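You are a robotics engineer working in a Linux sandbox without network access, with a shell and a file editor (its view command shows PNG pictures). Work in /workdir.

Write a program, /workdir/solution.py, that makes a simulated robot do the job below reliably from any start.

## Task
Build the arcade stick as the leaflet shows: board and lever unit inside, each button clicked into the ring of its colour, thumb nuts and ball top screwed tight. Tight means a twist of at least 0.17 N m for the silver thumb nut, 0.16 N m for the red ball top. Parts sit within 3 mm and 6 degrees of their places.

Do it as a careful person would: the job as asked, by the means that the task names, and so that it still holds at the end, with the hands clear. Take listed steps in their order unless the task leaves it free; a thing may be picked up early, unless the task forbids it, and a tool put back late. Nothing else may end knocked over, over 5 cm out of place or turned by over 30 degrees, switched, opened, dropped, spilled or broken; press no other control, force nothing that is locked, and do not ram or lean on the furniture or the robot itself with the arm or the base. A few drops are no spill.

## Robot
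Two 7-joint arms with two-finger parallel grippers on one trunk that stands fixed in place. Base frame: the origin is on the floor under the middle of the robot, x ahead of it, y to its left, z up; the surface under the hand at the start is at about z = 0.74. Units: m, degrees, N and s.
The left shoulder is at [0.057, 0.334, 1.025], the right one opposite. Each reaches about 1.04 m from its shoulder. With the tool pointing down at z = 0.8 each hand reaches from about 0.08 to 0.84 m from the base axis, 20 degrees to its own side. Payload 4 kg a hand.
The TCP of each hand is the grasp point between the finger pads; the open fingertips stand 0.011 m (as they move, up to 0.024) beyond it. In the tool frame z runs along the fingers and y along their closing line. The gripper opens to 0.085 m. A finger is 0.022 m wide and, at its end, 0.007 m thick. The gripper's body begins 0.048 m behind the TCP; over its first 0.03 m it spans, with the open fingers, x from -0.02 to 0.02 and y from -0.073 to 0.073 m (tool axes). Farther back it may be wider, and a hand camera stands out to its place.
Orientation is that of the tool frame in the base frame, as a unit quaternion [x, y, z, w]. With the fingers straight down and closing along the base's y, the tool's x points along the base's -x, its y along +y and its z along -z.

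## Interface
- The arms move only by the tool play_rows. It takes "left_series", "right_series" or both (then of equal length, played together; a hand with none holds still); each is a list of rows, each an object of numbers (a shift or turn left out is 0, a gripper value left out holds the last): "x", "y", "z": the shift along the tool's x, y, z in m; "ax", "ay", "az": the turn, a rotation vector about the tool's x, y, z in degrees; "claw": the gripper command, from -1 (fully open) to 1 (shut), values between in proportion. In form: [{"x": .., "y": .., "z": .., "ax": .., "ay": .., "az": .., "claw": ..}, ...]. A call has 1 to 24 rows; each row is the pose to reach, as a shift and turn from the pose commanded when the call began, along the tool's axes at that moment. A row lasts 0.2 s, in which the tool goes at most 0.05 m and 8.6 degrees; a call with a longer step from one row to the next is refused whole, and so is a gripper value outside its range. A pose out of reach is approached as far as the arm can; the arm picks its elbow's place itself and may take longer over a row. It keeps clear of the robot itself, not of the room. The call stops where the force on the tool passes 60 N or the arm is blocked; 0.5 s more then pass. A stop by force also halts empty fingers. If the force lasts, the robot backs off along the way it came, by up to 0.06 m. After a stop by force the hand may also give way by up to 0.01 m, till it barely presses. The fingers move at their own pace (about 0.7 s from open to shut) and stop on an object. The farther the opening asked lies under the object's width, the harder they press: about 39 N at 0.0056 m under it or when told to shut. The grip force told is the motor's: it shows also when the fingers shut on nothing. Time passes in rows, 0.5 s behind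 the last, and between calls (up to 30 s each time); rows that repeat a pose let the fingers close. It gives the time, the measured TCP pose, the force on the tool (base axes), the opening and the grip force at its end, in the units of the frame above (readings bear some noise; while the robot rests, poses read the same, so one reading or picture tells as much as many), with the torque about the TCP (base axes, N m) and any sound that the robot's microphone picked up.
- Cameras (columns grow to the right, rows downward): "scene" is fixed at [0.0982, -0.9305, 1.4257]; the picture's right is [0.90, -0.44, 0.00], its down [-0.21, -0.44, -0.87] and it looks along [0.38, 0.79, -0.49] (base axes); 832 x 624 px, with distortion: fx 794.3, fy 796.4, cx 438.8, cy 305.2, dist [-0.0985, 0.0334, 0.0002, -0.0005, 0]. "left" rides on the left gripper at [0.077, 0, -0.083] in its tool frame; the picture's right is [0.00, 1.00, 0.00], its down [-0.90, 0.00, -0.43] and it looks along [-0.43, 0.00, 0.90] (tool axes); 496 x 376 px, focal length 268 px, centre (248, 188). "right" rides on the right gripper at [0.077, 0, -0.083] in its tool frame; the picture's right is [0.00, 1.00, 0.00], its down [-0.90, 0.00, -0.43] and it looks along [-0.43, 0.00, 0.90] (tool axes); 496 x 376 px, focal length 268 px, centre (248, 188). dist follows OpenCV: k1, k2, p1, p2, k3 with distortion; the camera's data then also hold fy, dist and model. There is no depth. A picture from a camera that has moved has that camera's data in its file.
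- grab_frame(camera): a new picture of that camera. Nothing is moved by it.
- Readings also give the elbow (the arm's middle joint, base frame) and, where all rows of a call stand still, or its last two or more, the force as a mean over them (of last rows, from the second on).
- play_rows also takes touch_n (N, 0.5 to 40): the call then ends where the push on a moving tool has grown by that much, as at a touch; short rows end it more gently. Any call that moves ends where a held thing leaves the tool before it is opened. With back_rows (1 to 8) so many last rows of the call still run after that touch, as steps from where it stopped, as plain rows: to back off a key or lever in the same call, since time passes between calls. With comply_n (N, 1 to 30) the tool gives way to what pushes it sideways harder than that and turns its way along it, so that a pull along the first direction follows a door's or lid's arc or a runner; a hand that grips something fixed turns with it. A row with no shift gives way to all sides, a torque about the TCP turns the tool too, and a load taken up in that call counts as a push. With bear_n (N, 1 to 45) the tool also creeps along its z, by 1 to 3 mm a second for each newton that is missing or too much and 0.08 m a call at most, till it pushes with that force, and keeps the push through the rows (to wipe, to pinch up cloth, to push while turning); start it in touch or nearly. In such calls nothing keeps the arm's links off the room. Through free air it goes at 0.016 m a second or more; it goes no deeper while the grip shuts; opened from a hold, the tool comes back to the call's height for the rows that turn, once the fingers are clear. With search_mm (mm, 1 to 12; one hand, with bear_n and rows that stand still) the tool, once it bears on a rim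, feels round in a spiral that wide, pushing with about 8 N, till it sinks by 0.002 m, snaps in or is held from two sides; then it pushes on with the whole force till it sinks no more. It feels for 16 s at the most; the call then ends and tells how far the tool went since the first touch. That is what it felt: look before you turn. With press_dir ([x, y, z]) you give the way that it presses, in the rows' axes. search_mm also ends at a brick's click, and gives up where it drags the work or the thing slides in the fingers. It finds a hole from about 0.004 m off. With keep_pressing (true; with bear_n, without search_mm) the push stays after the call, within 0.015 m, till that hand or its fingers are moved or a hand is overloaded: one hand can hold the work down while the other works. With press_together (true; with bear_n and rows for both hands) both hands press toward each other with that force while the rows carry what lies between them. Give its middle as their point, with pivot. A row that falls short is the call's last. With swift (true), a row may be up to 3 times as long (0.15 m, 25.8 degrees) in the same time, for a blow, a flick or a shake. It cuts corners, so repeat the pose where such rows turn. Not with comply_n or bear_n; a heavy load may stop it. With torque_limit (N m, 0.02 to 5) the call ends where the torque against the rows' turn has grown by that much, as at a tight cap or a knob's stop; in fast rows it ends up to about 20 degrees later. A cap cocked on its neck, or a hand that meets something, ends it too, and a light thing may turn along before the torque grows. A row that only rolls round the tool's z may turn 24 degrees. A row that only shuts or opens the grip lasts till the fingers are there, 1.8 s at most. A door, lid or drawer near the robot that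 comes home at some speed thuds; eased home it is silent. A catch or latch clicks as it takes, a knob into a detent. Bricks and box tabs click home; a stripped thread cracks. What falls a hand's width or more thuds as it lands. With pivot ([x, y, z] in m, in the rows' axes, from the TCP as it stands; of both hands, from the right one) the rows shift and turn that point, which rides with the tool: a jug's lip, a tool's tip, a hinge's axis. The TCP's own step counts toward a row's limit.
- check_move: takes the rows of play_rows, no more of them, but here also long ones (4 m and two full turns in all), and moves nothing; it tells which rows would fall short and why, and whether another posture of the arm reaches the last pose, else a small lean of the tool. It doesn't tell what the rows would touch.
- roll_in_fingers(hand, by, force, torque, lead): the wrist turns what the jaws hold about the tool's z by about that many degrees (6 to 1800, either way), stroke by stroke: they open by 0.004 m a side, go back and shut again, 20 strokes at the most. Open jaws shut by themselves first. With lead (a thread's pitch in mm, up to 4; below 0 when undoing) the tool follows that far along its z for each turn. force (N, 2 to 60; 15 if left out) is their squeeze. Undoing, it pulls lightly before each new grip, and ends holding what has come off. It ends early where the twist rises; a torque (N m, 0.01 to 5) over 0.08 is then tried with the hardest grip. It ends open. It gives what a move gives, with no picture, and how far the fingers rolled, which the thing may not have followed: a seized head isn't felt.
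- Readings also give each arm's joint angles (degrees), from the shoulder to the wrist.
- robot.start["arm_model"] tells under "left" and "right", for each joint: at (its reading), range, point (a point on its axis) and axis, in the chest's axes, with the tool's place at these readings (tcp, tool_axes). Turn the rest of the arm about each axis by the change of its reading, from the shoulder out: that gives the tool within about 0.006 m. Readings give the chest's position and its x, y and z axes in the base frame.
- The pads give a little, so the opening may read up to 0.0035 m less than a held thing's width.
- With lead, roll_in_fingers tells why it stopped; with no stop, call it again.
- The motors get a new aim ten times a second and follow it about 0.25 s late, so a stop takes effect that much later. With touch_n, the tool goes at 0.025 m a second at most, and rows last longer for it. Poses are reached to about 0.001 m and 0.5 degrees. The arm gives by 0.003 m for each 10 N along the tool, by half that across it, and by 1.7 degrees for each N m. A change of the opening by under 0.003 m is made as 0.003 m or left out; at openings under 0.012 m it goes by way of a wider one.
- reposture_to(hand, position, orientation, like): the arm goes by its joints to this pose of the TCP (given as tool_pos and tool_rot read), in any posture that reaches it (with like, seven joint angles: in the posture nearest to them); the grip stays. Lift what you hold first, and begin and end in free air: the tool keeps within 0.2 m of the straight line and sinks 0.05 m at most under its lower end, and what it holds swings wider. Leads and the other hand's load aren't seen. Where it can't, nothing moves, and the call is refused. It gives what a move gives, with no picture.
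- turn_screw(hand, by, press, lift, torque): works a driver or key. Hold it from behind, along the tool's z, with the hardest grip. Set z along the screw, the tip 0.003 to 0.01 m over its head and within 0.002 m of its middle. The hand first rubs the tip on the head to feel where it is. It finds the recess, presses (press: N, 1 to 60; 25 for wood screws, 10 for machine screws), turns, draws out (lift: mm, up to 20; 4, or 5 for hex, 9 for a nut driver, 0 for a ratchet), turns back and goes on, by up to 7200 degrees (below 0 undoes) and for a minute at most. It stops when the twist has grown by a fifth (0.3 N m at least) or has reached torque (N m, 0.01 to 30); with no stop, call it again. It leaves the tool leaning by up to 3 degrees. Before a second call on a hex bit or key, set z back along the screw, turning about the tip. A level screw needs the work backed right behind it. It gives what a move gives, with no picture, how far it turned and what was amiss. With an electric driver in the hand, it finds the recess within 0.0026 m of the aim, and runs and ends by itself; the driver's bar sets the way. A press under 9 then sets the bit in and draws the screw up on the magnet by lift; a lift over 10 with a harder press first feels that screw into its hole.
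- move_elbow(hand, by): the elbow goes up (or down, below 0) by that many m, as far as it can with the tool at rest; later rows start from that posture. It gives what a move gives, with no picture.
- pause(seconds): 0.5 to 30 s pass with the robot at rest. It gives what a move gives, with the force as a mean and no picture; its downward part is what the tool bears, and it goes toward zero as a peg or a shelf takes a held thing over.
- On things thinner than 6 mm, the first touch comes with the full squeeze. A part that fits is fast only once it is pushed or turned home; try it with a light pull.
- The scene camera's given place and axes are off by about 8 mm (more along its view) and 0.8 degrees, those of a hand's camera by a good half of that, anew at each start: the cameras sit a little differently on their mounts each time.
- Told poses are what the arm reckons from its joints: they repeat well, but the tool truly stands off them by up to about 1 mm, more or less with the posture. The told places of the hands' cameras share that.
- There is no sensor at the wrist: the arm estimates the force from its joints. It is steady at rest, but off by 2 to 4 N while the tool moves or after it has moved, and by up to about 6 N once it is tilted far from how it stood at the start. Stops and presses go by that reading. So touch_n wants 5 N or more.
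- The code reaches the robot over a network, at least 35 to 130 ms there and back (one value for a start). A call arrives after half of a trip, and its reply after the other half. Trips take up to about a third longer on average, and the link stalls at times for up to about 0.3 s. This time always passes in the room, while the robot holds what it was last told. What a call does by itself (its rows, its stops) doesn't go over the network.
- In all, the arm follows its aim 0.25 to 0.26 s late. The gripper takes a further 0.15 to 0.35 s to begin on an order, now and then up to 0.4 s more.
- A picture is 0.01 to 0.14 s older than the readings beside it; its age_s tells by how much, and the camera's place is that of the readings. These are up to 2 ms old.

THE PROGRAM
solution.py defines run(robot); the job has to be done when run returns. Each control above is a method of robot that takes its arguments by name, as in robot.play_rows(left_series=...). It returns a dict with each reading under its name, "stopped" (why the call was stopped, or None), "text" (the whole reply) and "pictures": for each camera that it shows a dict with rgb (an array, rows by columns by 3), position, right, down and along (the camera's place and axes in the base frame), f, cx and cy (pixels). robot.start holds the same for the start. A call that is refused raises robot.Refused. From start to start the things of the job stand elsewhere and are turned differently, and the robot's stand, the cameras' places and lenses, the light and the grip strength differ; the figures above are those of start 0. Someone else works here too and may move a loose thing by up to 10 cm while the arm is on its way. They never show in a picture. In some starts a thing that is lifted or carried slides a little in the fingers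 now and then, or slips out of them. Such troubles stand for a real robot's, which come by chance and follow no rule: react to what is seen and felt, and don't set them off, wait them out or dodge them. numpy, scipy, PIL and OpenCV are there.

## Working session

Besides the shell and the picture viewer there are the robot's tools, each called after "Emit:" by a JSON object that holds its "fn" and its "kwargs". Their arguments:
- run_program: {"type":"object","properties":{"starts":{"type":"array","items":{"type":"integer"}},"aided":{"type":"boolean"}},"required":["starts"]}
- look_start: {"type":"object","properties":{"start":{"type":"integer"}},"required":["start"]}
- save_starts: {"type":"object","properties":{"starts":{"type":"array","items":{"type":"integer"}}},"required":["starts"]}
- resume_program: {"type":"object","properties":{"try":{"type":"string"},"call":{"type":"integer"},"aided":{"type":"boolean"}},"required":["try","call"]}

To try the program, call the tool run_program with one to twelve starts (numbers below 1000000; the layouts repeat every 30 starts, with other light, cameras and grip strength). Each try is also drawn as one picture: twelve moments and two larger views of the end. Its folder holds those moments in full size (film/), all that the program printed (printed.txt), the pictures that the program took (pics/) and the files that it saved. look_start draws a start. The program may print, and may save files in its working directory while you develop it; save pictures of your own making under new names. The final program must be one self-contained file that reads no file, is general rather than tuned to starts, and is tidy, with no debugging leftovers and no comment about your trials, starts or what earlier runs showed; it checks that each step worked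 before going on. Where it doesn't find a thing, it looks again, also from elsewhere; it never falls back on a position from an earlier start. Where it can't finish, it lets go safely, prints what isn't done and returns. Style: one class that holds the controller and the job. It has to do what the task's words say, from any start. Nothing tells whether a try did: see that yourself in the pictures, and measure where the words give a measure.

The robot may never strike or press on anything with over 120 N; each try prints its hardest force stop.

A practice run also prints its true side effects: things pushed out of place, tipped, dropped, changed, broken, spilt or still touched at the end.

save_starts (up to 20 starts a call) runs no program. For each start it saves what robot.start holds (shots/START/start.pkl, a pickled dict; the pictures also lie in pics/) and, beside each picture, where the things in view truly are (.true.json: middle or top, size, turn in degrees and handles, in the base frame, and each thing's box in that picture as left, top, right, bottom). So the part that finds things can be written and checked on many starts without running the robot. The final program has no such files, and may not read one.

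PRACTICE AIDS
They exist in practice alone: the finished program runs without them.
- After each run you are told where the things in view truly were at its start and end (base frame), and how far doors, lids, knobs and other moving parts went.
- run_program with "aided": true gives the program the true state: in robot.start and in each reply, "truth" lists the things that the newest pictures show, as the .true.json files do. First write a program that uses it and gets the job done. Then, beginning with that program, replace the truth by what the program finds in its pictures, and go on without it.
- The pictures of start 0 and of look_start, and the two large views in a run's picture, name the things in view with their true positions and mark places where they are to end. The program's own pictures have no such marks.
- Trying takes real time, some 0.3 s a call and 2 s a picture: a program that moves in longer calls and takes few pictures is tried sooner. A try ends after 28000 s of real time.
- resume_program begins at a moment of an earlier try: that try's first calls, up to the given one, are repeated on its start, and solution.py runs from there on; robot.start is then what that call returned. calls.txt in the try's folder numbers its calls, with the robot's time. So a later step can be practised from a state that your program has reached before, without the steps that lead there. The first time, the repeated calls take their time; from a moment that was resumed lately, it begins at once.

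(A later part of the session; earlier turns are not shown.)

View /workdir/v/a.png

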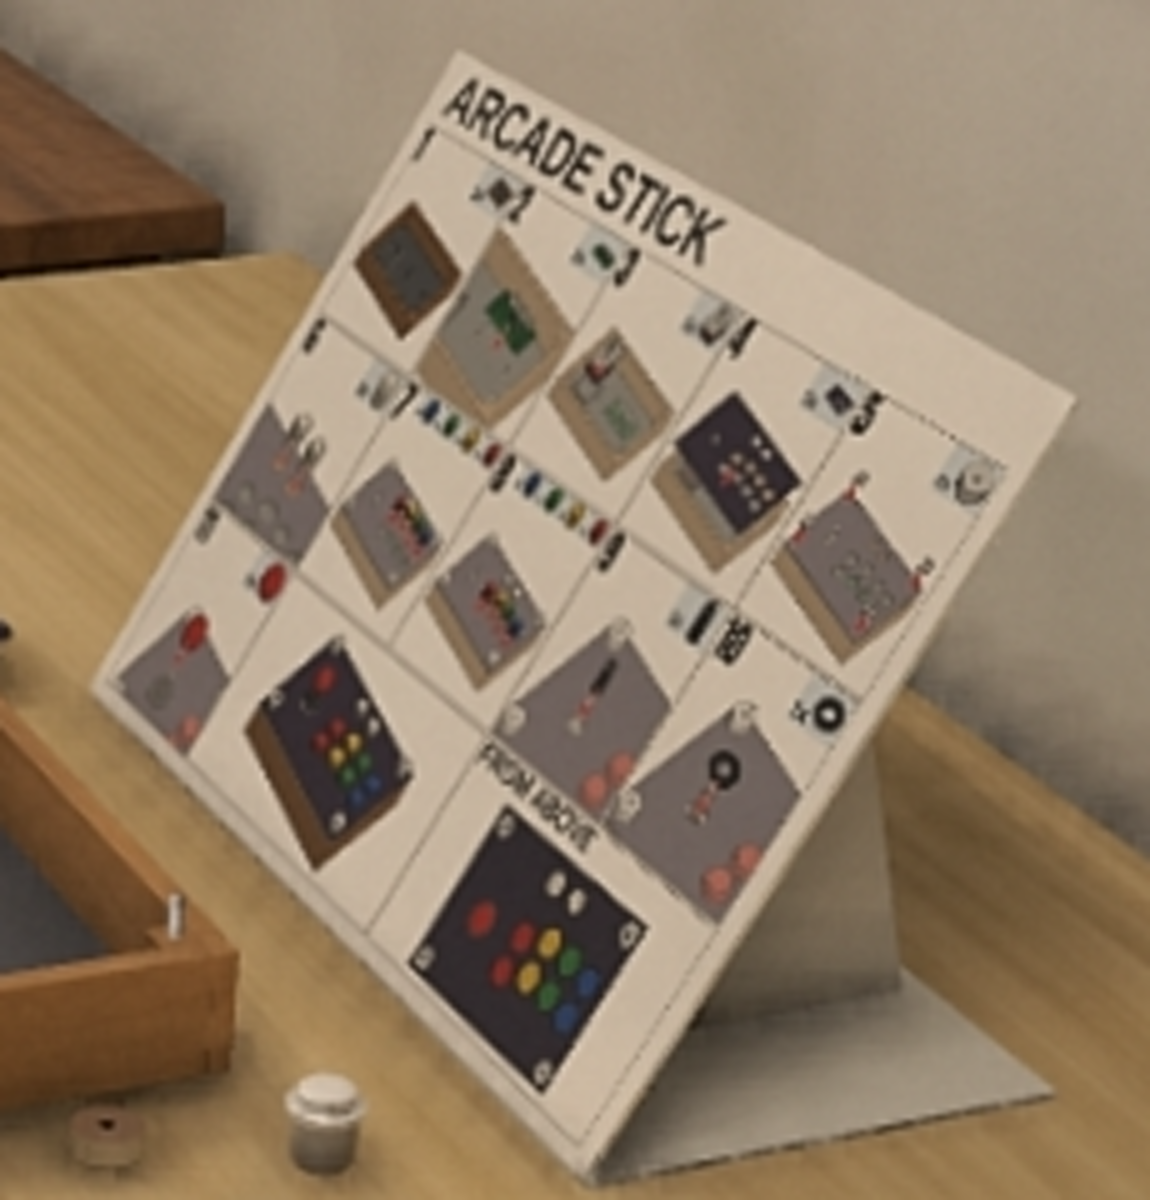

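View /workdir/v/b.png

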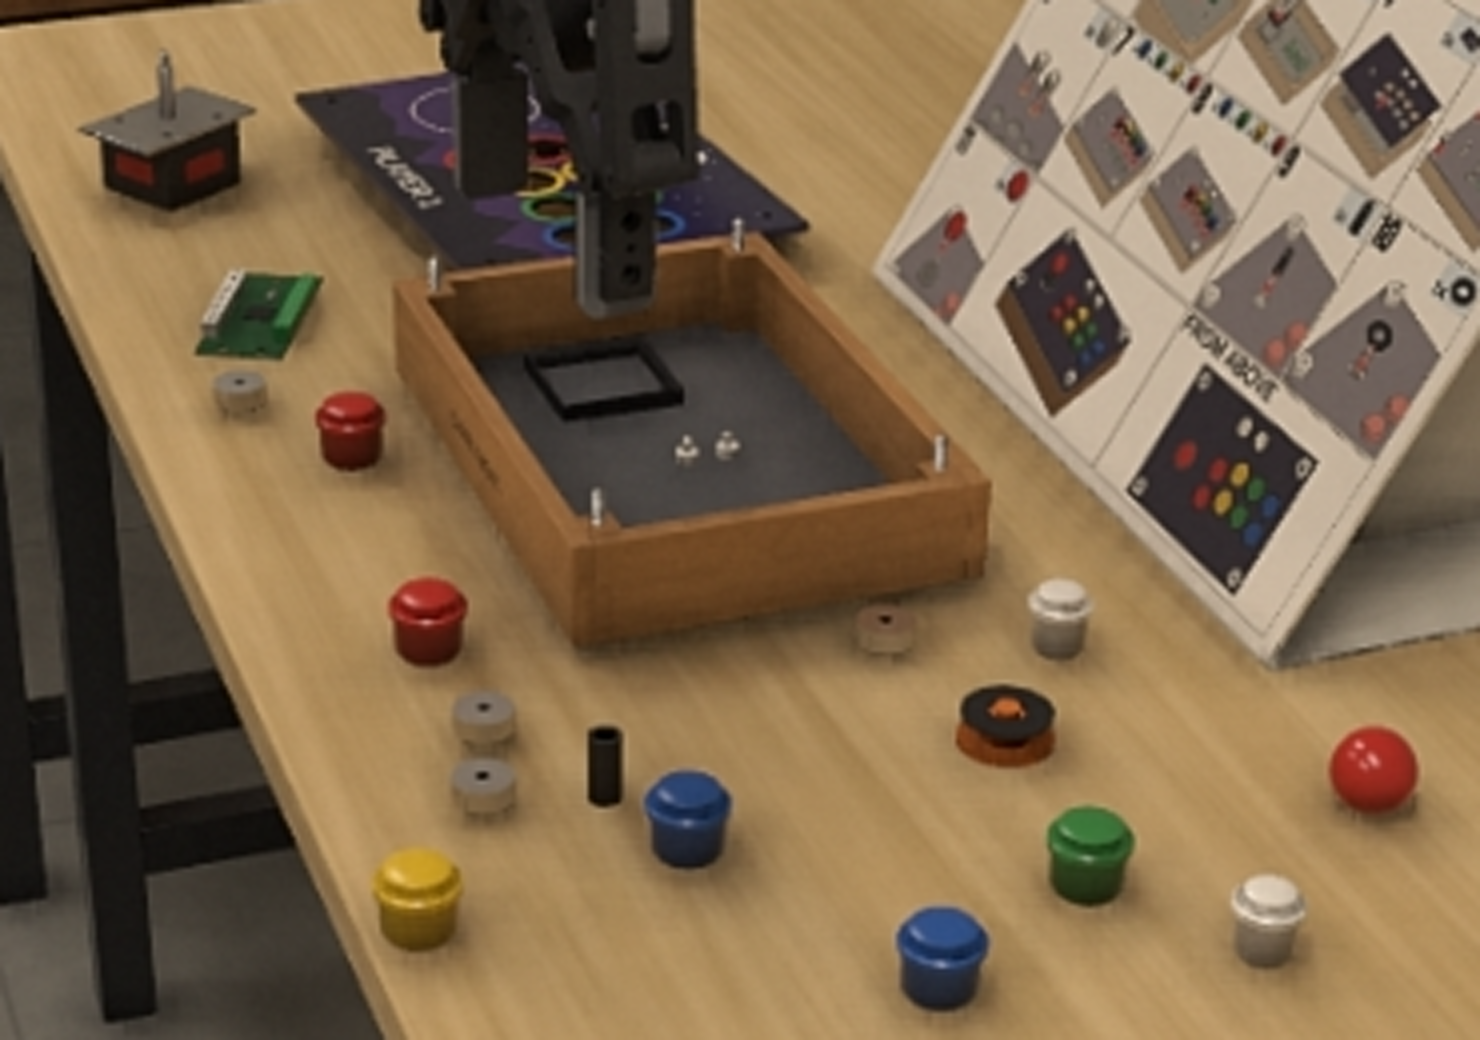

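View /workdir/v/m0.png

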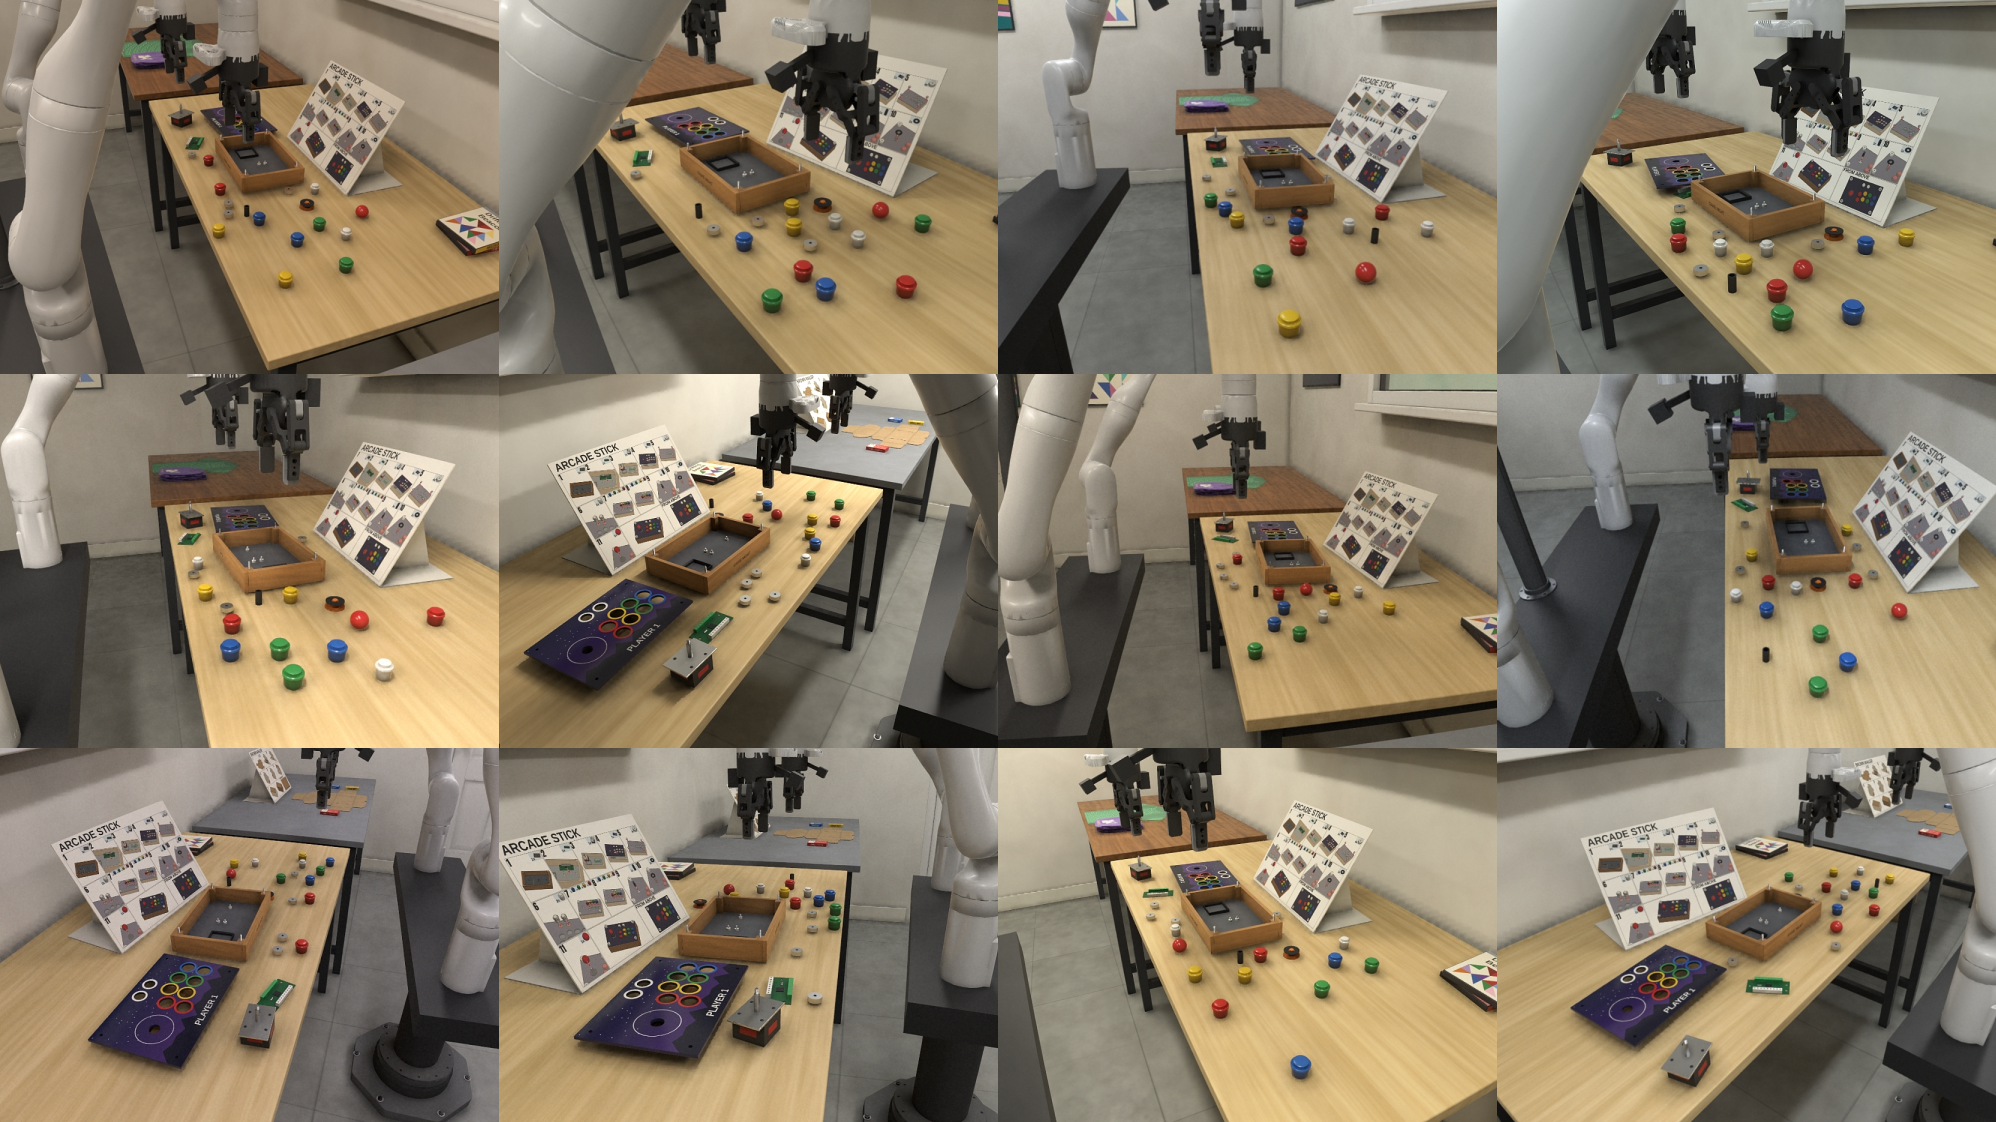

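```bash
cd /workdir; python3 -c "
import json,pickle,numpy as np,collections
R=collections.defaultdict(list)
for i in range(30):
    T={}
    for c in ['scene','left','right']:
        for t in json.load(open(f'shots/{i}/pics/000_{c}.true.json'))['things']:
            T[(t['name'],tuple(t['centre']))]=t
    d=pickle.load(open(f'shots/{i}/start.pkl','rb'))
    print(i,len(T),d['left_tool_pos'],d['right_tool_pos'],d['chest position'],round(d['pictures']['left']['f']),round(d['pictures']['right']['f']),d['pictures']['left']['rgb'].shape,d['pictures']['scene']['rgb'].shape, [k for k in d['pictures']['left'] if k not in ('position','right','down','along','f','cx','cy','age_s','rgb')])
    for t in T.values(): R[t['name']].append(t['centre']+[t['yaw']]+t['size']+t['foot_top_z'])
for k,v in R.items():
    v=np.array(v); print(k,len(v)); print('  ',v.min(0)); print('  ',v.max(0))
for k in ['arcade stick case','encoder board','lever unit','top panel']:
    print(k); print(np.array(R[k])[:,:4].tolist())
"
```

```text
0 16 [0.4112, 0.205, 1.0768] [0.4357, -0.1454, 1.0633] [-0.0001, 0.0, 1.0247] 268 268 (376, 496, 3) (624, 832, 3) []
1 16 [0.4972, 0.2203, 1.0366] [0.4887, -0.2384, 1.0021] [-0.0002, -0.0001, 1.0249] 268 268 (376, 496, 3) (624, 832, 3) []
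2 16 [0.5288, 0.3305, 0.9939] [0.4519, -0.0851, 1.075] [-0.0, -0.0002, 1.0247] 268 268 (376, 496, 3) (624, 832, 3) []
3 16 [0.5076, 0.1933, 1.0285] [0.5106, -0.1864, 0.9928] [0.0002, -0.0001, 1.0248] 268 268 (376, 496, 3) (624, 832, 3) []
4 16 [0.5153, 0.1736, 1.0346] [0.4797, -0.2549, 1.0399] [0.0, -0.0, 1.0247] 268 268 (376, 496, 3) (624, 832, 3) []
5 16 [0.5037, 0.2046, 1.0022] [0.4969, -0.2195, 1.0143] [-0.0001, 0.0001, 1.0248] 268 268 (376, 496, 3) (624, 832, 3) []
6 16 [0.4828, 0.25, 1.0702] [0.4454, -0.1132, 1.0688] [0.0001, -0.0, 1.0249] 268 268 (376, 496, 3) (624, 832, 3) []
7 16 [0.5068, 0.1969, 0.9993] [0.4218, -0.1839, 1.09] [-0.0, -0.0001, 1.0247] 268 268 (376, 496, 3) (624, 832, 3) []
8 16 [0.4145, 0.1987, 1.0914] [0.4283, -0.1667, 1.0616] [-0.0, 0.0, 1.0248] 268 268 (376, 496, 3) (624, 832, 3) []
9 16 [0.4924, 0.3139, 0.9978] [0.5279, -0.1284, 0.998] [0.0002, 0.0001, 1.0248] 268 268 (376, 496, 3) (624, 832, 3) []
10 16 [0.4664, 0.2796, 1.019] [0.4451, -0.1138, 1.088] [0.0001, -0.0003, 1.0247] 268 268 (376, 496, 3) (624, 832, 3) []
11 16 [0.491, 0.2338, 1.0128] [0.4433, -0.1228, 1.0544] [0.0001, 0.0, 1.0247] 268 268 (376, 496, 3) (624, 832, 3) []
12 16 [0.4931, 0.2284, 1.0229] [0.4919, -0.2315, 0.9982] [-0.0001, 0.0, 1.0249] 268 268 (376, 496, 3) (624, 832, 3) []
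13 16 [0.5146, 0.1748, 1.0074] [0.4803, -0.2539, 1.0453] [-0.0, 0.0001, 1.0248] 268 268 (376, 496, 3) (624, 832, 3) []
14 16 [0.4982, 0.2162, 1.0508] [0.5384, -0.2778, 0.9981] [0.0, 0.0, 1.0247] 268 268 (376, 496, 3) (624, 832, 3) []
15 16 [0.4708, 0.2723, 1.0627] [0.5237, -0.1427, 1.011] [-0.0001, 0.0, 1.0248] 268 268 (376, 496, 3) (624, 832, 3) []
16 16 [0.4917, 0.2318, 0.9926] [0.4979, -0.2199, 1.0135] [-0.0001, 0.0001, 1.0248] 268 268 (376, 496, 3) (624, 832, 3) []
17 16 [0.4535, 0.0766, 1.0661] [0.4852, -0.245, 1.0219] [0.0, -0.0001, 1.0248] 268 268 (376, 496, 3) (624, 832, 3) []
18 16 [0.4817, 0.2516, 1.0812] [0.5239, -0.1432, 0.9992] [-0.0, -0.0001, 1.0248] 268 268 (376, 496, 3) (624, 832, 3) []
19 16 [0.4165, 0.1959, 1.0887] [0.4277, -0.1671, 1.0634] [0.0, -0.0001, 1.0248] 268 268 (376, 496, 3) (624, 832, 3) []
20 16 [0.4415, 0.1286, 1.091] [0.5048, -0.2026, 1.0185] [-0.0001, 0.0, 1.0248] 268 268 (376, 496, 3) (624, 832, 3) []
21 16 [0.4809, 0.2529, 1.0552] [0.4433, -0.1225, 1.0841] [0.0001, 0.0, 1.0248] 268 268 (376, 496, 3) (624, 832, 3) []
22 16 [0.4825, 0.2504, 1.0391] [0.5112, -0.1846, 1.0208] [0.0, -0.0001, 1.0248] 268 268 (376, 496, 3) (624, 832, 3) []
23 16 [0.4419, 0.1262, 1.0436] [0.4151, -0.1984, 1.0836] [0.0002, -0.0, 1.0246] 268 268 (376, 496, 3) (624, 832, 3) []
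24 16 [0.5143, 0.1761, 1.0262] [0.4688, -0.2765, 1.0242] [-0.0002, -0.0001, 1.0245] 268 268 (376, 496, 3) (624, 832, 3) []
25 16 [0.5148, 0.1755, 1.0153] [0.4608, -0.289, 1.0204] [0.0, -0.0001, 1.0247] 268 268 (376, 496, 3) (624, 832, 3) []
26 16 [0.4184, 0.1897, 1.0828] [0.4273, -0.1722, 1.0644] [-0.0, -0.0, 1.0248] 268 268 (376, 496, 3) (624, 832, 3) []
27 16 [0.512, 0.1823, 0.9906] [0.5223, -0.1493, 1.009] [-0.0002, 0.0002, 1.0249] 268 268 (376, 496, 3) (624, 832, 3) []
28 16 [0.4188, 0.1892, 1.0785] [0.5075, -0.1955, 0.9928] [-0.0001, -0.0001, 1.0248] 268 268 (376, 496, 3) (624, 832, 3) []
29 16 [0.5201, 0.1585, 1.0382] [0.4868, -0.2404, 0.9929] [-0.0003, 0.0, 1.0249] 268 268 (376, 496, 3) (624, 832, 3) []
arcade stick case 30
   [ 5.26e-01  9.00e-02  7.74e-01 -9.90e+01  2.80e-01  1.90e-01  6.80e-02
  7.40e-01  8.08e-01]
   [6.96e-01 3.23e-01 7.74e-01 9.20e+01 2.80e-01 1.90e-01 6.80e-02 7.40e-01
 8.08e-01]
encoder board 30
   [ 3.76e-01  3.07e-01  7.45e-01 -1.62e+02  9.60e-02  4.50e-02  1.10e-02
  7.40e-01  7.51e-01]
   [6.59e-01 6.88e-01 7.45e-01 1.77e+02 9.60e-02 4.50e-02 1.10e-02 7.40e-01
 7.51e-01]
lever unit 30
   [ 3.45e-01  4.40e-01  7.80e-01 -1.77e+02  5.40e-02  8.40e-02  8.00e-02
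  7.40e-01  8.20e-01]
   [6.15e-01 7.51e-01 7.80e-01 1.74e+02 5.40e-02 8.40e-02 8.00e-02 7.40e-01
 8.20e-01]
top panel 30
   [ 5.32e-01  4.32e-01  7.64e-01 -1.11e+02  2.80e-01  1.90e-01  5.00e-03
  7.62e-01  7.67e-01]
   [ 7.51e-01  6.67e-01  7.64e-01 -7.90e+01  2.80e-01  1.90e-01  5.00e-03
  7.62e-01  7.67e-01]
shaft cover 30
   [ 3.93e-01 -3.42e-01  7.54e-01 -1.80e+02  1.40e-02  1.40e-02  2.90e-02
  7.40e-01  7.69e-01]
   [8.70e-01 1.10e-01 7.54e-01 1.60e+02 1.40e-02 1.40e-02 2.90e-02 7.40e-01
 7.69e-01]
dust washer 30
   [ 5.30e-01 -1.53e-01  7.54e-01 -1.17e+02  3.80e-02  3.80e-02  2.00e-03
  7.53e-01  7.55e-01]
   [ 8.04e-01  1.23e-01  7.54e-01 -5.70e+01  3.80e-02  3.80e-02  2.00e-03
  7.53e-01  7.55e-01]
silver thumb nut 120
   [ 3.19e-01 -2.38e-01  7.46e-01 -1.80e+02  2.50e-02  2.50e-02  1.30e-02
  7.40e-01  7.53e-01]
   [8.10e-01 5.57e-01 7.46e-01 1.80e+02 2.50e-02 2.50e-02 1.30e-02 7.40e-01
 7.53e-01]
red arcade button 60
   [ 3.55e-01 -3.71e-01  7.55e-01 -1.73e+02  3.30e-02  3.30e-02  3.00e-02
  7.40e-01  7.70e-01]
   [8.14e-01 3.47e-01 7.55e-01 1.71e+02 3.30e-02 3.30e-02 3.00e-02 7.40e-01
 7.70e-01]
yellow arcade button 60
   [ 3.89e-01 -3.46e-01  7.55e-01 -1.78e+02  3.30e-02  3.30e-02  3.00e-02
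  7.40e-01  7.70e-01]
   [8.22e-01 2.15e-01 7.55e-01 1.70e+02 3.30e-02 3.30e-02 3.00e-02 7.40e-01
 7.70e-01]
green arcade button 30
   [ 3.62e-01 -3.56e-01  7.55e-01 -1.74e+02  3.30e-02  3.30e-02  3.00e-02
  7.40e-01  7.70e-01]
   [8.21e-01 1.60e-01 7.55e-01 1.68e+02 3.30e-02 3.30e-02 3.00e-02 7.40e-01
 7.70e-01]
blue arcade button 30
   [ 3.98e-01 -3.61e-01  7.55e-01 -1.75e+02  3.30e-02  3.30e-02  3.00e-02
  7.40e-01  7.70e-01]
   [7.82e-01 8.50e-02 7.55e-01 1.77e+02 3.30e-02 3.30e-02 3.00e-02 7.40e-01
 7.70e-01]
arcade stick case
[[0.662, 0.246, 0.774, -95.0], [0.573, 0.195, 0.774, -87.0], [0.607, 0.258, 0.774, -84.0], [0.68, 0.147, 0.774, -99.0], [0.588, 0.114, 0.774, 90.0], [0.696, 0.186, 0.774, -95.0], [0.634, 0.272, 0.774, -91.0], [0.624, 0.165, 0.774, -89.0], [0.649, 0.235, 0.774, -89.0], [0.556, 0.266, 0.774, -82.0], [0.675, 0.201, 0.774, -98.0], [0.614, 0.283, 0.774, -86.0], [0.544, 0.221, 0.774, -86.0], [0.65, 0.181, 0.774, -86.0], [0.629, 0.122, 0.774, -93.0], [0.584, 0.264, 0.774, 92.0], [0.62, 0.207, 0.774, -88.0], [0.583, 0.151, 0.774, -87.0], [0.569, 0.323, 0.774, -88.0], [0.59, 0.113, 0.774, -88.0], [0.559, 0.182, 0.774, -81.0], [0.526, 0.257, 0.774, -83.0], [0.676, 0.164, 0.774, -88.0], [0.614, 0.142, 0.774, 89.0], [0.627, 0.09, 0.774, -90.0], [0.587, 0.199, 0.774, -85.0], [0.625, 0.144, 0.774, -90.0], [0.627, 0.201, 0.774, -94.0], [0.56, 0.223, 0.774, -93.0], [0.615, 0.14, 0.774, -91.0]]
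encoder board
[[0.542, 0.486, 0.745, 58.0], [0.405, 0.43, 0.745, -112.0], [0.439, 0.497, 0.745, -83.0], [0.645, 0.35, 0.745, 5.0], [0.451, 0.378, 0.745, 64.0], [0.55, 0.423, 0.745, 86.0], [0.449, 0.596, 0.745, -36.0], [0.461, 0.429, 0.745, -53.0], [0.461, 0.467, 0.745, 74.0], [0.388, 0.489, 0.745, -78.0], [0.583, 0.501, 0.745, 157.0], [0.443, 0.481, 0.745, 35.0], [0.431, 0.428, 0.745, -97.0], [0.629, 0.688, 0.745, -24.0], [0.611, 0.322, 0.745, -162.0], [0.379, 0.525, 0.745, 7.0], [0.398, 0.437, 0.745, 75.0], [0.452, 0.333, 0.745, 11.0], [0.411, 0.652, 0.745, 175.0], [0.436, 0.323, 0.745, 167.0], [0.426, 0.375, 0.745, 39.0], [0.376, 0.471, 0.745, 177.0], [0.659, 0.379, 0.745, 14.0], [0.489, 0.443, 0.745, -149.0], [0.459, 0.307, 0.745, -106.0], [0.398, 0.51, 0.745, 169.0], [0.448, 0.4, 0.745, -37.0], [0.456, 0.358, 0.745, 4.0], [0.409, 0.455, 0.745, -89.0], [0.46, 0.367, 0.745, 11.0]]
lever unit
[[0.551, 0.667, 0.78, -63.0], [0.401, 0.614, 0.78, -78.0], [0.428, 0.663, 0.78, -25.0], [0.615, 0.727, 0.78, 26.0], [0.482, 0.512, 0.78, -168.0], [0.514, 0.548, 0.78, 174.0], [0.454, 0.726, 0.78, 154.0], [0.48, 0.546, 0.78, 80.0], [0.472, 0.589, 0.78, 2.0], [0.384, 0.63, 0.78, -10.0], [0.583, 0.681, 0.78, -173.0], [0.397, 0.751, 0.78, 19.0], [0.369, 0.636, 0.78, -169.0], [0.511, 0.484, 0.78, 0.0], [0.488, 0.565, 0.78, -9.0], [0.365, 0.65, 0.78, 31.0], [0.37, 0.603, 0.78, -3.0], [0.395, 0.44, 0.78, -166.0], [0.383, 0.746, 0.78, -157.0], [0.439, 0.451, 0.78, 117.0], [0.383, 0.523, 0.78, -29.0], [0.345, 0.625, 0.78, -25.0], [0.533, 0.638, 0.78, -154.0], [0.502, 0.579, 0.78, -95.0], [0.49, 0.526, 0.78, -43.0], [0.37, 0.642, 0.78, -47.0], [0.45, 0.597, 0.78, -177.0], [0.453, 0.586, 0.78, 96.0], [0.406, 0.633, 0.78, -75.0], [0.46, 0.602, 0.78, 17.0]]
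top panel
[[0.732, 0.568, 0.764, -90.0], [0.595, 0.535, 0.764, -82.0], [0.621, 0.562, 0.764, -82.0], [0.694, 0.474, 0.764, -111.0], [0.639, 0.464, 0.764, -100.0], [0.713, 0.529, 0.764, -91.0], [0.637, 0.611, 0.764, -92.0], [0.653, 0.557, 0.764, -94.0], [0.659, 0.563, 0.764, -94.0], [0.538, 0.61, 0.764, -84.0], [0.751, 0.511, 0.764, -103.0], [0.611, 0.667, 0.764, -82.0], [0.549, 0.539, 0.764, -95.0], [0.671, 0.513, 0.764, -94.0], [0.663, 0.465, 0.764, -88.0], [0.537, 0.581, 0.764, -84.0], [0.607, 0.513, 0.764, -85.0], [0.579, 0.457, 0.764, -84.0], [0.588, 0.63, 0.764, -88.0], [0.622, 0.473, 0.764, -88.0], [0.575, 0.511, 0.764, -82.0], [0.532, 0.562, 0.764, -79.0], [0.723, 0.501, 0.764, -92.0], [0.674, 0.48, 0.764, -99.0], [0.668, 0.432, 0.764, -91.0], [0.571, 0.512, 0.764, -81.0], [0.616, 0.476, 0.764, -81.0], [0.637, 0.583, 0.764, -93.0], [0.584, 0.546, 0.764, -82.0], [0.661, 0.463, 0.764, -90.0]]
```

Emit:
{"fn": "look_start", "kwargs": {"start": 9}}

```text
time: 0.0
left_tool_pos: [0.4924, 0.3139, 0.9978]
left_tool_rot: [0.0, 1.0, 0.0, 0.001]
left_force: [0.0, 0.0, 0.0]
left_ft_torque: [0.0, 0.0, 0.0]
left_gripper_width: 0.0852
left_gripper_force: 0.0
left_joint angles: [40.3, 25.8, 56.6, 93.4, -22.3, 72.9, -159.6]
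left_elbow: [0.2091, 0.2149, 1.4009]
right_tool_pos: [0.5279, -0.1284, 0.998]
right_tool_rot: [0.0, 1.0, 0.0, 0.0]
right_force: [0.0, 0.0, 0.0]
right_ft_torque: [0.0, 0.0, 0.0]
right_gripper_width: 0.0852
right_gripper_force: 0.1
right_joint angles: [3.3, 33.8, -35.2, 75.2, 19.2, 76.9, 141.8]
right_elbow: [0.2911, -0.3229, 1.3769]
chest position: [0.0002, 0.0001, 1.0248]
chest axes: [[1.0, 0.0, 0.0], [0.0, 1.0, 0.0], [0.0, 0.0, 1.0]]
pictures: runs/003_start9/pics/000_scene.png, runs/003_start9/pics/000_right.png, runs/003_start9/pics/000_left.png
```

View /workdir/runs/003_start9/pics/000_scene.png

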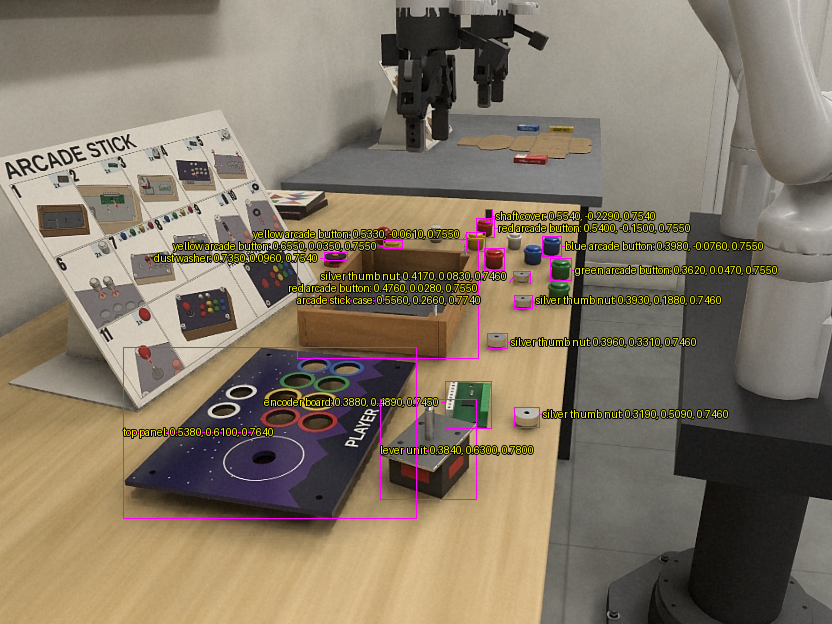

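View /workdir/v/m1.png

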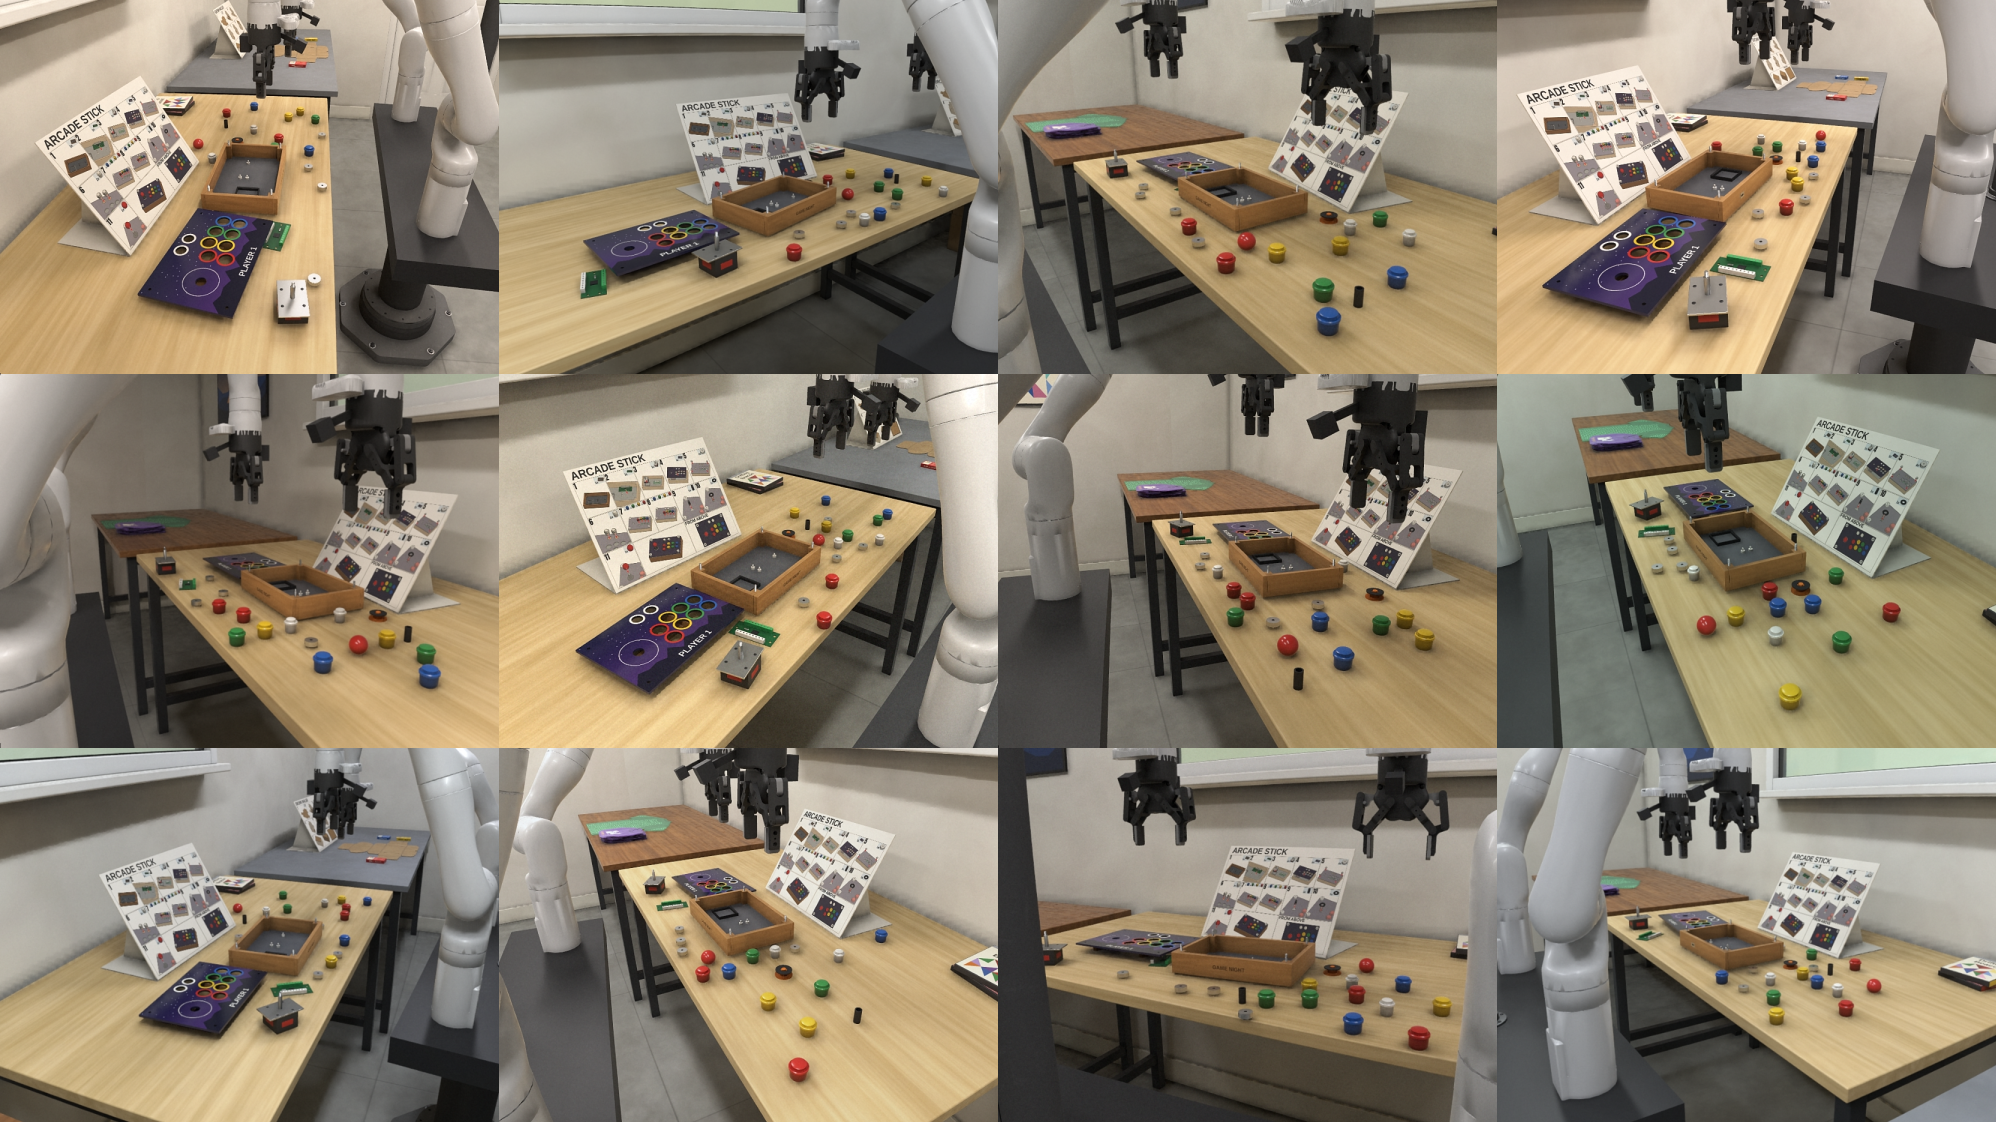

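```bash
cd /workdir; mkdir -p dev; cat > dev/base.py <<'EOF'
import numpy as np, cv2, pickle, os, time, json
from scipy.spatial.transform import Rotation as Rot

def down(yaw=0.0, pitch=0.0):
    """tool pointing down; yaw about base z; pitch tips the fingers forward"""
    R0 = np.array([[-1,0,0],[0,1,0],[0,0,-1.0]])
    return Rot.from_euler('z',yaw,degrees=True).as_matrix() @ Rot.from_euler('y',-pitch,degrees=True).as_matrix() @ R0

class B:
    def __init__(s, robot):
        s.r = robot; s.st = dict(robot.start); s.shots=[]
    def take(s, rep):
        s.st.update({k:v for k,v in rep.items() if k!='pictures'}); s.last=rep; return rep
    def pose(s,h):
        return np.array(s.st[h+'_tool_pos']), Rot.from_quat(s.st[h+'_tool_rot']).as_matrix()
    def go(s,h,p=None,R=None,claw=None,step=0.045,ang=8.0,**kw):
        p0,R0=s.pose(h)
        p=p0 if p is None else np.array(p,float); R=R0 if R is None else R
        for it in range(5):
            p0,R0=s.pose(h)
            d=R0.T@(p-p0); w=Rot.from_matrix(R0.T@R).as_rotvec(degrees=True)
            n=max(1,int(np.ceil(max(np.linalg.norm(d)/step,np.linalg.norm(w)/ang))))
            rows=[]
            for i in range(1,min(n,24)+1):
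                f=i/n; row=dict(zip(('x','y','z','ax','ay','az'),map(float,list(d*f)+list(w*f))))
                if claw is not None: row['claw']=float(claw)
                rows.append(row)
            rep=s.take(s.r.play_rows(**{h+'_series':rows},**kw))
            if n<=24 or rep['stopped']: break
        p1,R1=s.pose(h)
        if rep['stopped']: print('STOP',rep['stopped'])
        return rep
    def claw(s,h,width):
        return s.take(s.r.play_rows(**{h+'_series':[{'claw':float(np.clip(1-2*width/0.085,-1,1))}]}))
    def shot(s,cam,tag=''):
        rep=s.take(s.r.grab_frame(camera=cam)); pic=dict(rep['pictures'][cam]); pic['tag']=tag; pic['cam']=cam
        pic['st']={k:v for k,v in s.st.items() if k not in('text','pictures','arm_model')}
        s.shots.append(pic); return pic
    def save(s,name='shots.pkl'):
        pickle.dump(s.shots,open(name,'wb'))
    def truth(s,name):
        return [t for t in s.st['truth'] if t['name']==name]
    def show(s,h,tag=''):
        print(tag,'t',s.st['time'],'pos',s.st[h+'_tool_pos'],'F',s.st[h+'_force'],'T',s.st[h+'_ft_torque'],'w',s.st[h+'_gripper_width'],s.st[h+'_gripper_force'],'|',s.st['stopped'])
EOF
cat > dev/e1.py <<'EOF'
def run(robot):
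    b=B(robot)
    print(os.getcwd(), os.listdir('.'), os.path.exists('/workdir/dev'))
    print(robot.start['truth'])
    print([a for a in dir(robot) if not a.startswith('__')])
    t=time.time()
    rep=b.go('left',[0.60,0.25,0.92],down(0)); print(time.time()-t, rep['text'], list(rep['pictures']), list(rep))
    t=time.time(); b.shot('left','case'); print(time.time()-t,b.last['text'])
    b.go('left',[0.64,0.31,0.84],down(0)); b.shot('left','socket')
    b.go('left',[0.66,0.20,0.84],down(0)); b.shot('left','pegs')
    b.go('left',[0.70,0.35,0.93],down(0,35)); b.shot('left','leaf')
    b.go('left',[0.75,0.34,0.97],down(0,30)); b.shot('left','leaf')
    b.go('left',[0.75,0.22,0.97],down(0,30)); b.shot('left','leaf')
    b.go('left',[0.72,0.18,0.89],down(0,30)); b.shot('left','leaf')
    b.go('left',[0.72,0.32,0.89],down(0,30)); b.shot('left','leaf')
    b.go('left',[0.54,0.486,0.90],down(0))
    b.go('left',[0.54,0.486,0.79],down(0)); b.shot('left','board')
    b.go('left',[0.54,0.486,0.90],down(0))
    b.go('left',[0.551,0.667,0.86],down(0)); b.shot('left','lever')
    b.go('left',[0.70,0.568,0.90],down(0)); b.shot('left','panel')
    b.go('right',[0.67,-0.02,0.81],down(0)); b.shot('right','washer')
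    b.go('right',[0.50,0.02,0.81],down(0)); b.shot('right','nuts')
    b.go('right',[0.74,-0.12,0.81],down(0)); b.shot('right','ball')
    b.save()
EOF
cat dev/base.py dev/e1.py > solution.py
```

```text
(no output)
```

Emit:
{"fn": "run_program", "kwargs": {"starts": [0], "aided": true}}

```text
start 0: the program ran to its end; ended at 32 s after 30 calls; force stops 0; side effects: none; picture: runs/004_start0/film.png
truly, at the start (base frame, m): arcade stick case middle [0.662, 0.246, 0.774], turned -95.0 degrees; encoder board middle [0.542, 0.486, 0.745], turned 58.0 degrees; lever unit middle [0.551, 0.667, 0.78], turned -63.0 degrees; top panel middle [0.732, 0.568, 0.764], turned -90.0 degrees; shaft cover middle [0.524, 0.012, 0.754], turned -73.0 degrees; dust washer middle [0.688, -0.016, 0.754], turned -90.0 degrees; silver thumb nut middle [0.501, 0.394, 0.746], turned 180.0 degrees; silver thumb nut middle [0.498, 0.074, 0.746], turned 87.0 degrees; silver thumb nut middle [0.479, 0.028, 0.746], turned -56.0 degrees; silver thumb nut middle [0.679, 0.07, 0.746], turned 117.0 degrees; red arcade button middle [0.532, 0.321, 0.755], turned 169.0 degrees; yellow arcade button middle [0.426, -0.041, 0.755], turned 93.0 degrees; green arcade button middle [0.636, -0.278, 0.755], turned -26.0 degrees; blue arcade button middle [0.538, -0.034, 0.755], turned 177.0 degrees; red arcade button middle [0.501, 0.143, 0.755], turned 158.0 degrees; yellow arcade button middle [0.491, -0.264, 0.755], turned 13.0 degrees
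truly, at the end (base frame, m): arcade stick case middle [0.662, 0.246, 0.774], turned -95.0 degrees; encoder board middle [0.542, 0.486, 0.745], turned 58.0 degrees; lever unit middle [0.551, 0.667, 0.78], turned -63.0 degrees; top panel middle [0.732, 0.568, 0.764], turned -90.0 degrees; shaft cover middle [0.524, 0.012, 0.754], turned -73.0 degrees; dust washer middle [0.688, -0.016, 0.754], turned -90.0 degrees; silver thumb nut middle [0.498, 0.074, 0.746], turned 87.0 degrees; silver thumb nut middle [0.479, 0.028, 0.746], turned -56.0 degrees; silver thumb nut middle [0.679, 0.07, 0.746], turned 117.0 degrees; yellow arcade button middle [0.426, -0.041, 0.755], turned 93.0 degrees; green arcade button middle [0.636, -0.278, 0.755], turned -26.0 degrees; blue arcade button middle [0.538, -0.034, 0.755], turned 177.0 degrees; red arcade button middle [0.501, 0.143, 0.755], turned 158.0 degrees; yellow arcade button middle [0.491, -0.264, 0.755], turned 13.0 degrees; green arcade button middle [0.665, -0.117, 0.755], turned 12.0 degrees; blue arcade button middle [0.583, -0.15, 0.755], turned 149.0 degrees
4, 0.753]}, {'name': 'silver thumb nut', 'centre': [0.479, 0.028, 0.746], 'size': [0.025, 0.025, 0.013], 'yaw': -56.0, 'tilt': 0, 'foot_top_z': [0.74, 0.753]}, {'name': 'silver thumb nut', 'centre': [0.679, 0.07, 0.746], 'size': [0.025, 0.025, 0.013], 'yaw': 117.0, 'tilt': 0, 'foot_top_z': [0.74, 0.753]}, {'name': 'red arcade button', 'centre': [0.532, 0.321, 0.755], 'size': [0.033, 0.033, 0.03], 'yaw': 169.0, 'tilt': 0, 'foot_top_z': [0.74, 0.77]}, {'name': 'yellow arcade button', 'centre': [0.426, -0.041, 0.755], 'size': [0.033, 0.033, 0.03], 'yaw': 93.0, 'tilt': 0, 'foot_top_z': [0.74, 0.77]}, {'name': 'green arcade button', 'centre': [0.636, -0.278, 0.755],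 'size': [0.033, 0.033, 0.03], 'yaw': -26.0, 'tilt': 0, 'foot_top_z': [0.74, 0.77]}, {'name': 'blue arcade button', 'centre': [0.538, -0.034, 0.755], 'size': [0.033, 0.033, 0.03], 'yaw': 177.0, 'tilt': 0, 'foot_top_z': [0.74, 0.77]}, {'name': 'red arcade button', 'centre': [0.501, 0.143, 0.755], 'size': [0.033, 0.033, 0.03], 'yaw': 158.0, 'tilt': 0, 'foot_top_z': [0.74, 0.77]}, {'name': 'yellow arcade button', 'centre': [0.491, -0.264, 0.755], 'size': [0.033, 0.033, 0.03], 'yaw': 13.0, 'tilt': 0, 'foot_top_z': [0.74, 0.77]}]
['Refused', '_answer', '_n', 'start']
0.9197137355804443 time: 2.6
left_tool_pos: [0.6002, 0.2497, 0.9209]
left_tool_rot: [0.0, 1.0, 0.001, 0.001]
left_force: [1.1, 0.4, -0.3]
left_ft_torque: [-0.08, 0.37, -0.02]
left_gripper_width: 0.0853
left_gripper_force: 0.0
left_joint angles: [-19.5, 51.1, -59.5, 74.6, 43.5, 77.6, 141.2]
left_elbow: [0.3629, 0.4459, 1.2931]
right_tool_pos: [0.4357, -0.1454, 1.0632]
right_tool_rot: [-0.001, 1.0, 0.001, -0.001]
right_force: [0.1, -0.2, 0.6]
right_ft_torque: [-0.03, -0.05, -0.07]
right_gripper_width: 0.0853
right_gripper_force: 0.0
right_joint angles: [-1.8, 19.3, -39.2, 84.5, 12.1, 80.5, 142.4]
right_elbow: [0.1951, -0.341, 1.423]
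left joints allow a turn about the tool's z of: [40.0, -360.0]
chest position: [-0.0001, 0.0, 1.0247]
chest axes: [[1.0, 0.0, 0.0], [0.0, 1.0, 0.0], [0.0, 0.0, 1.0]] [] ['stopped', 'text', 'time', 'left_tool_pos', 'left_tool_rot', 'left_force', 'left_ft_torque', 'left_gripper_width', 'left_gripper_force', 'left_joint angles', 'left_elbow', 'right_tool_pos', 'right_tool_rot', 'right_force', 'right_ft_torque', 'right_gripper_width', 'right_gripper_force', 'right_joint angles', 'right_elbow', "left joints allow a turn about the tool's z of", 'chest position', 'chest axes', 'truth', 'pictures']
0.3664989471435547 taken
```

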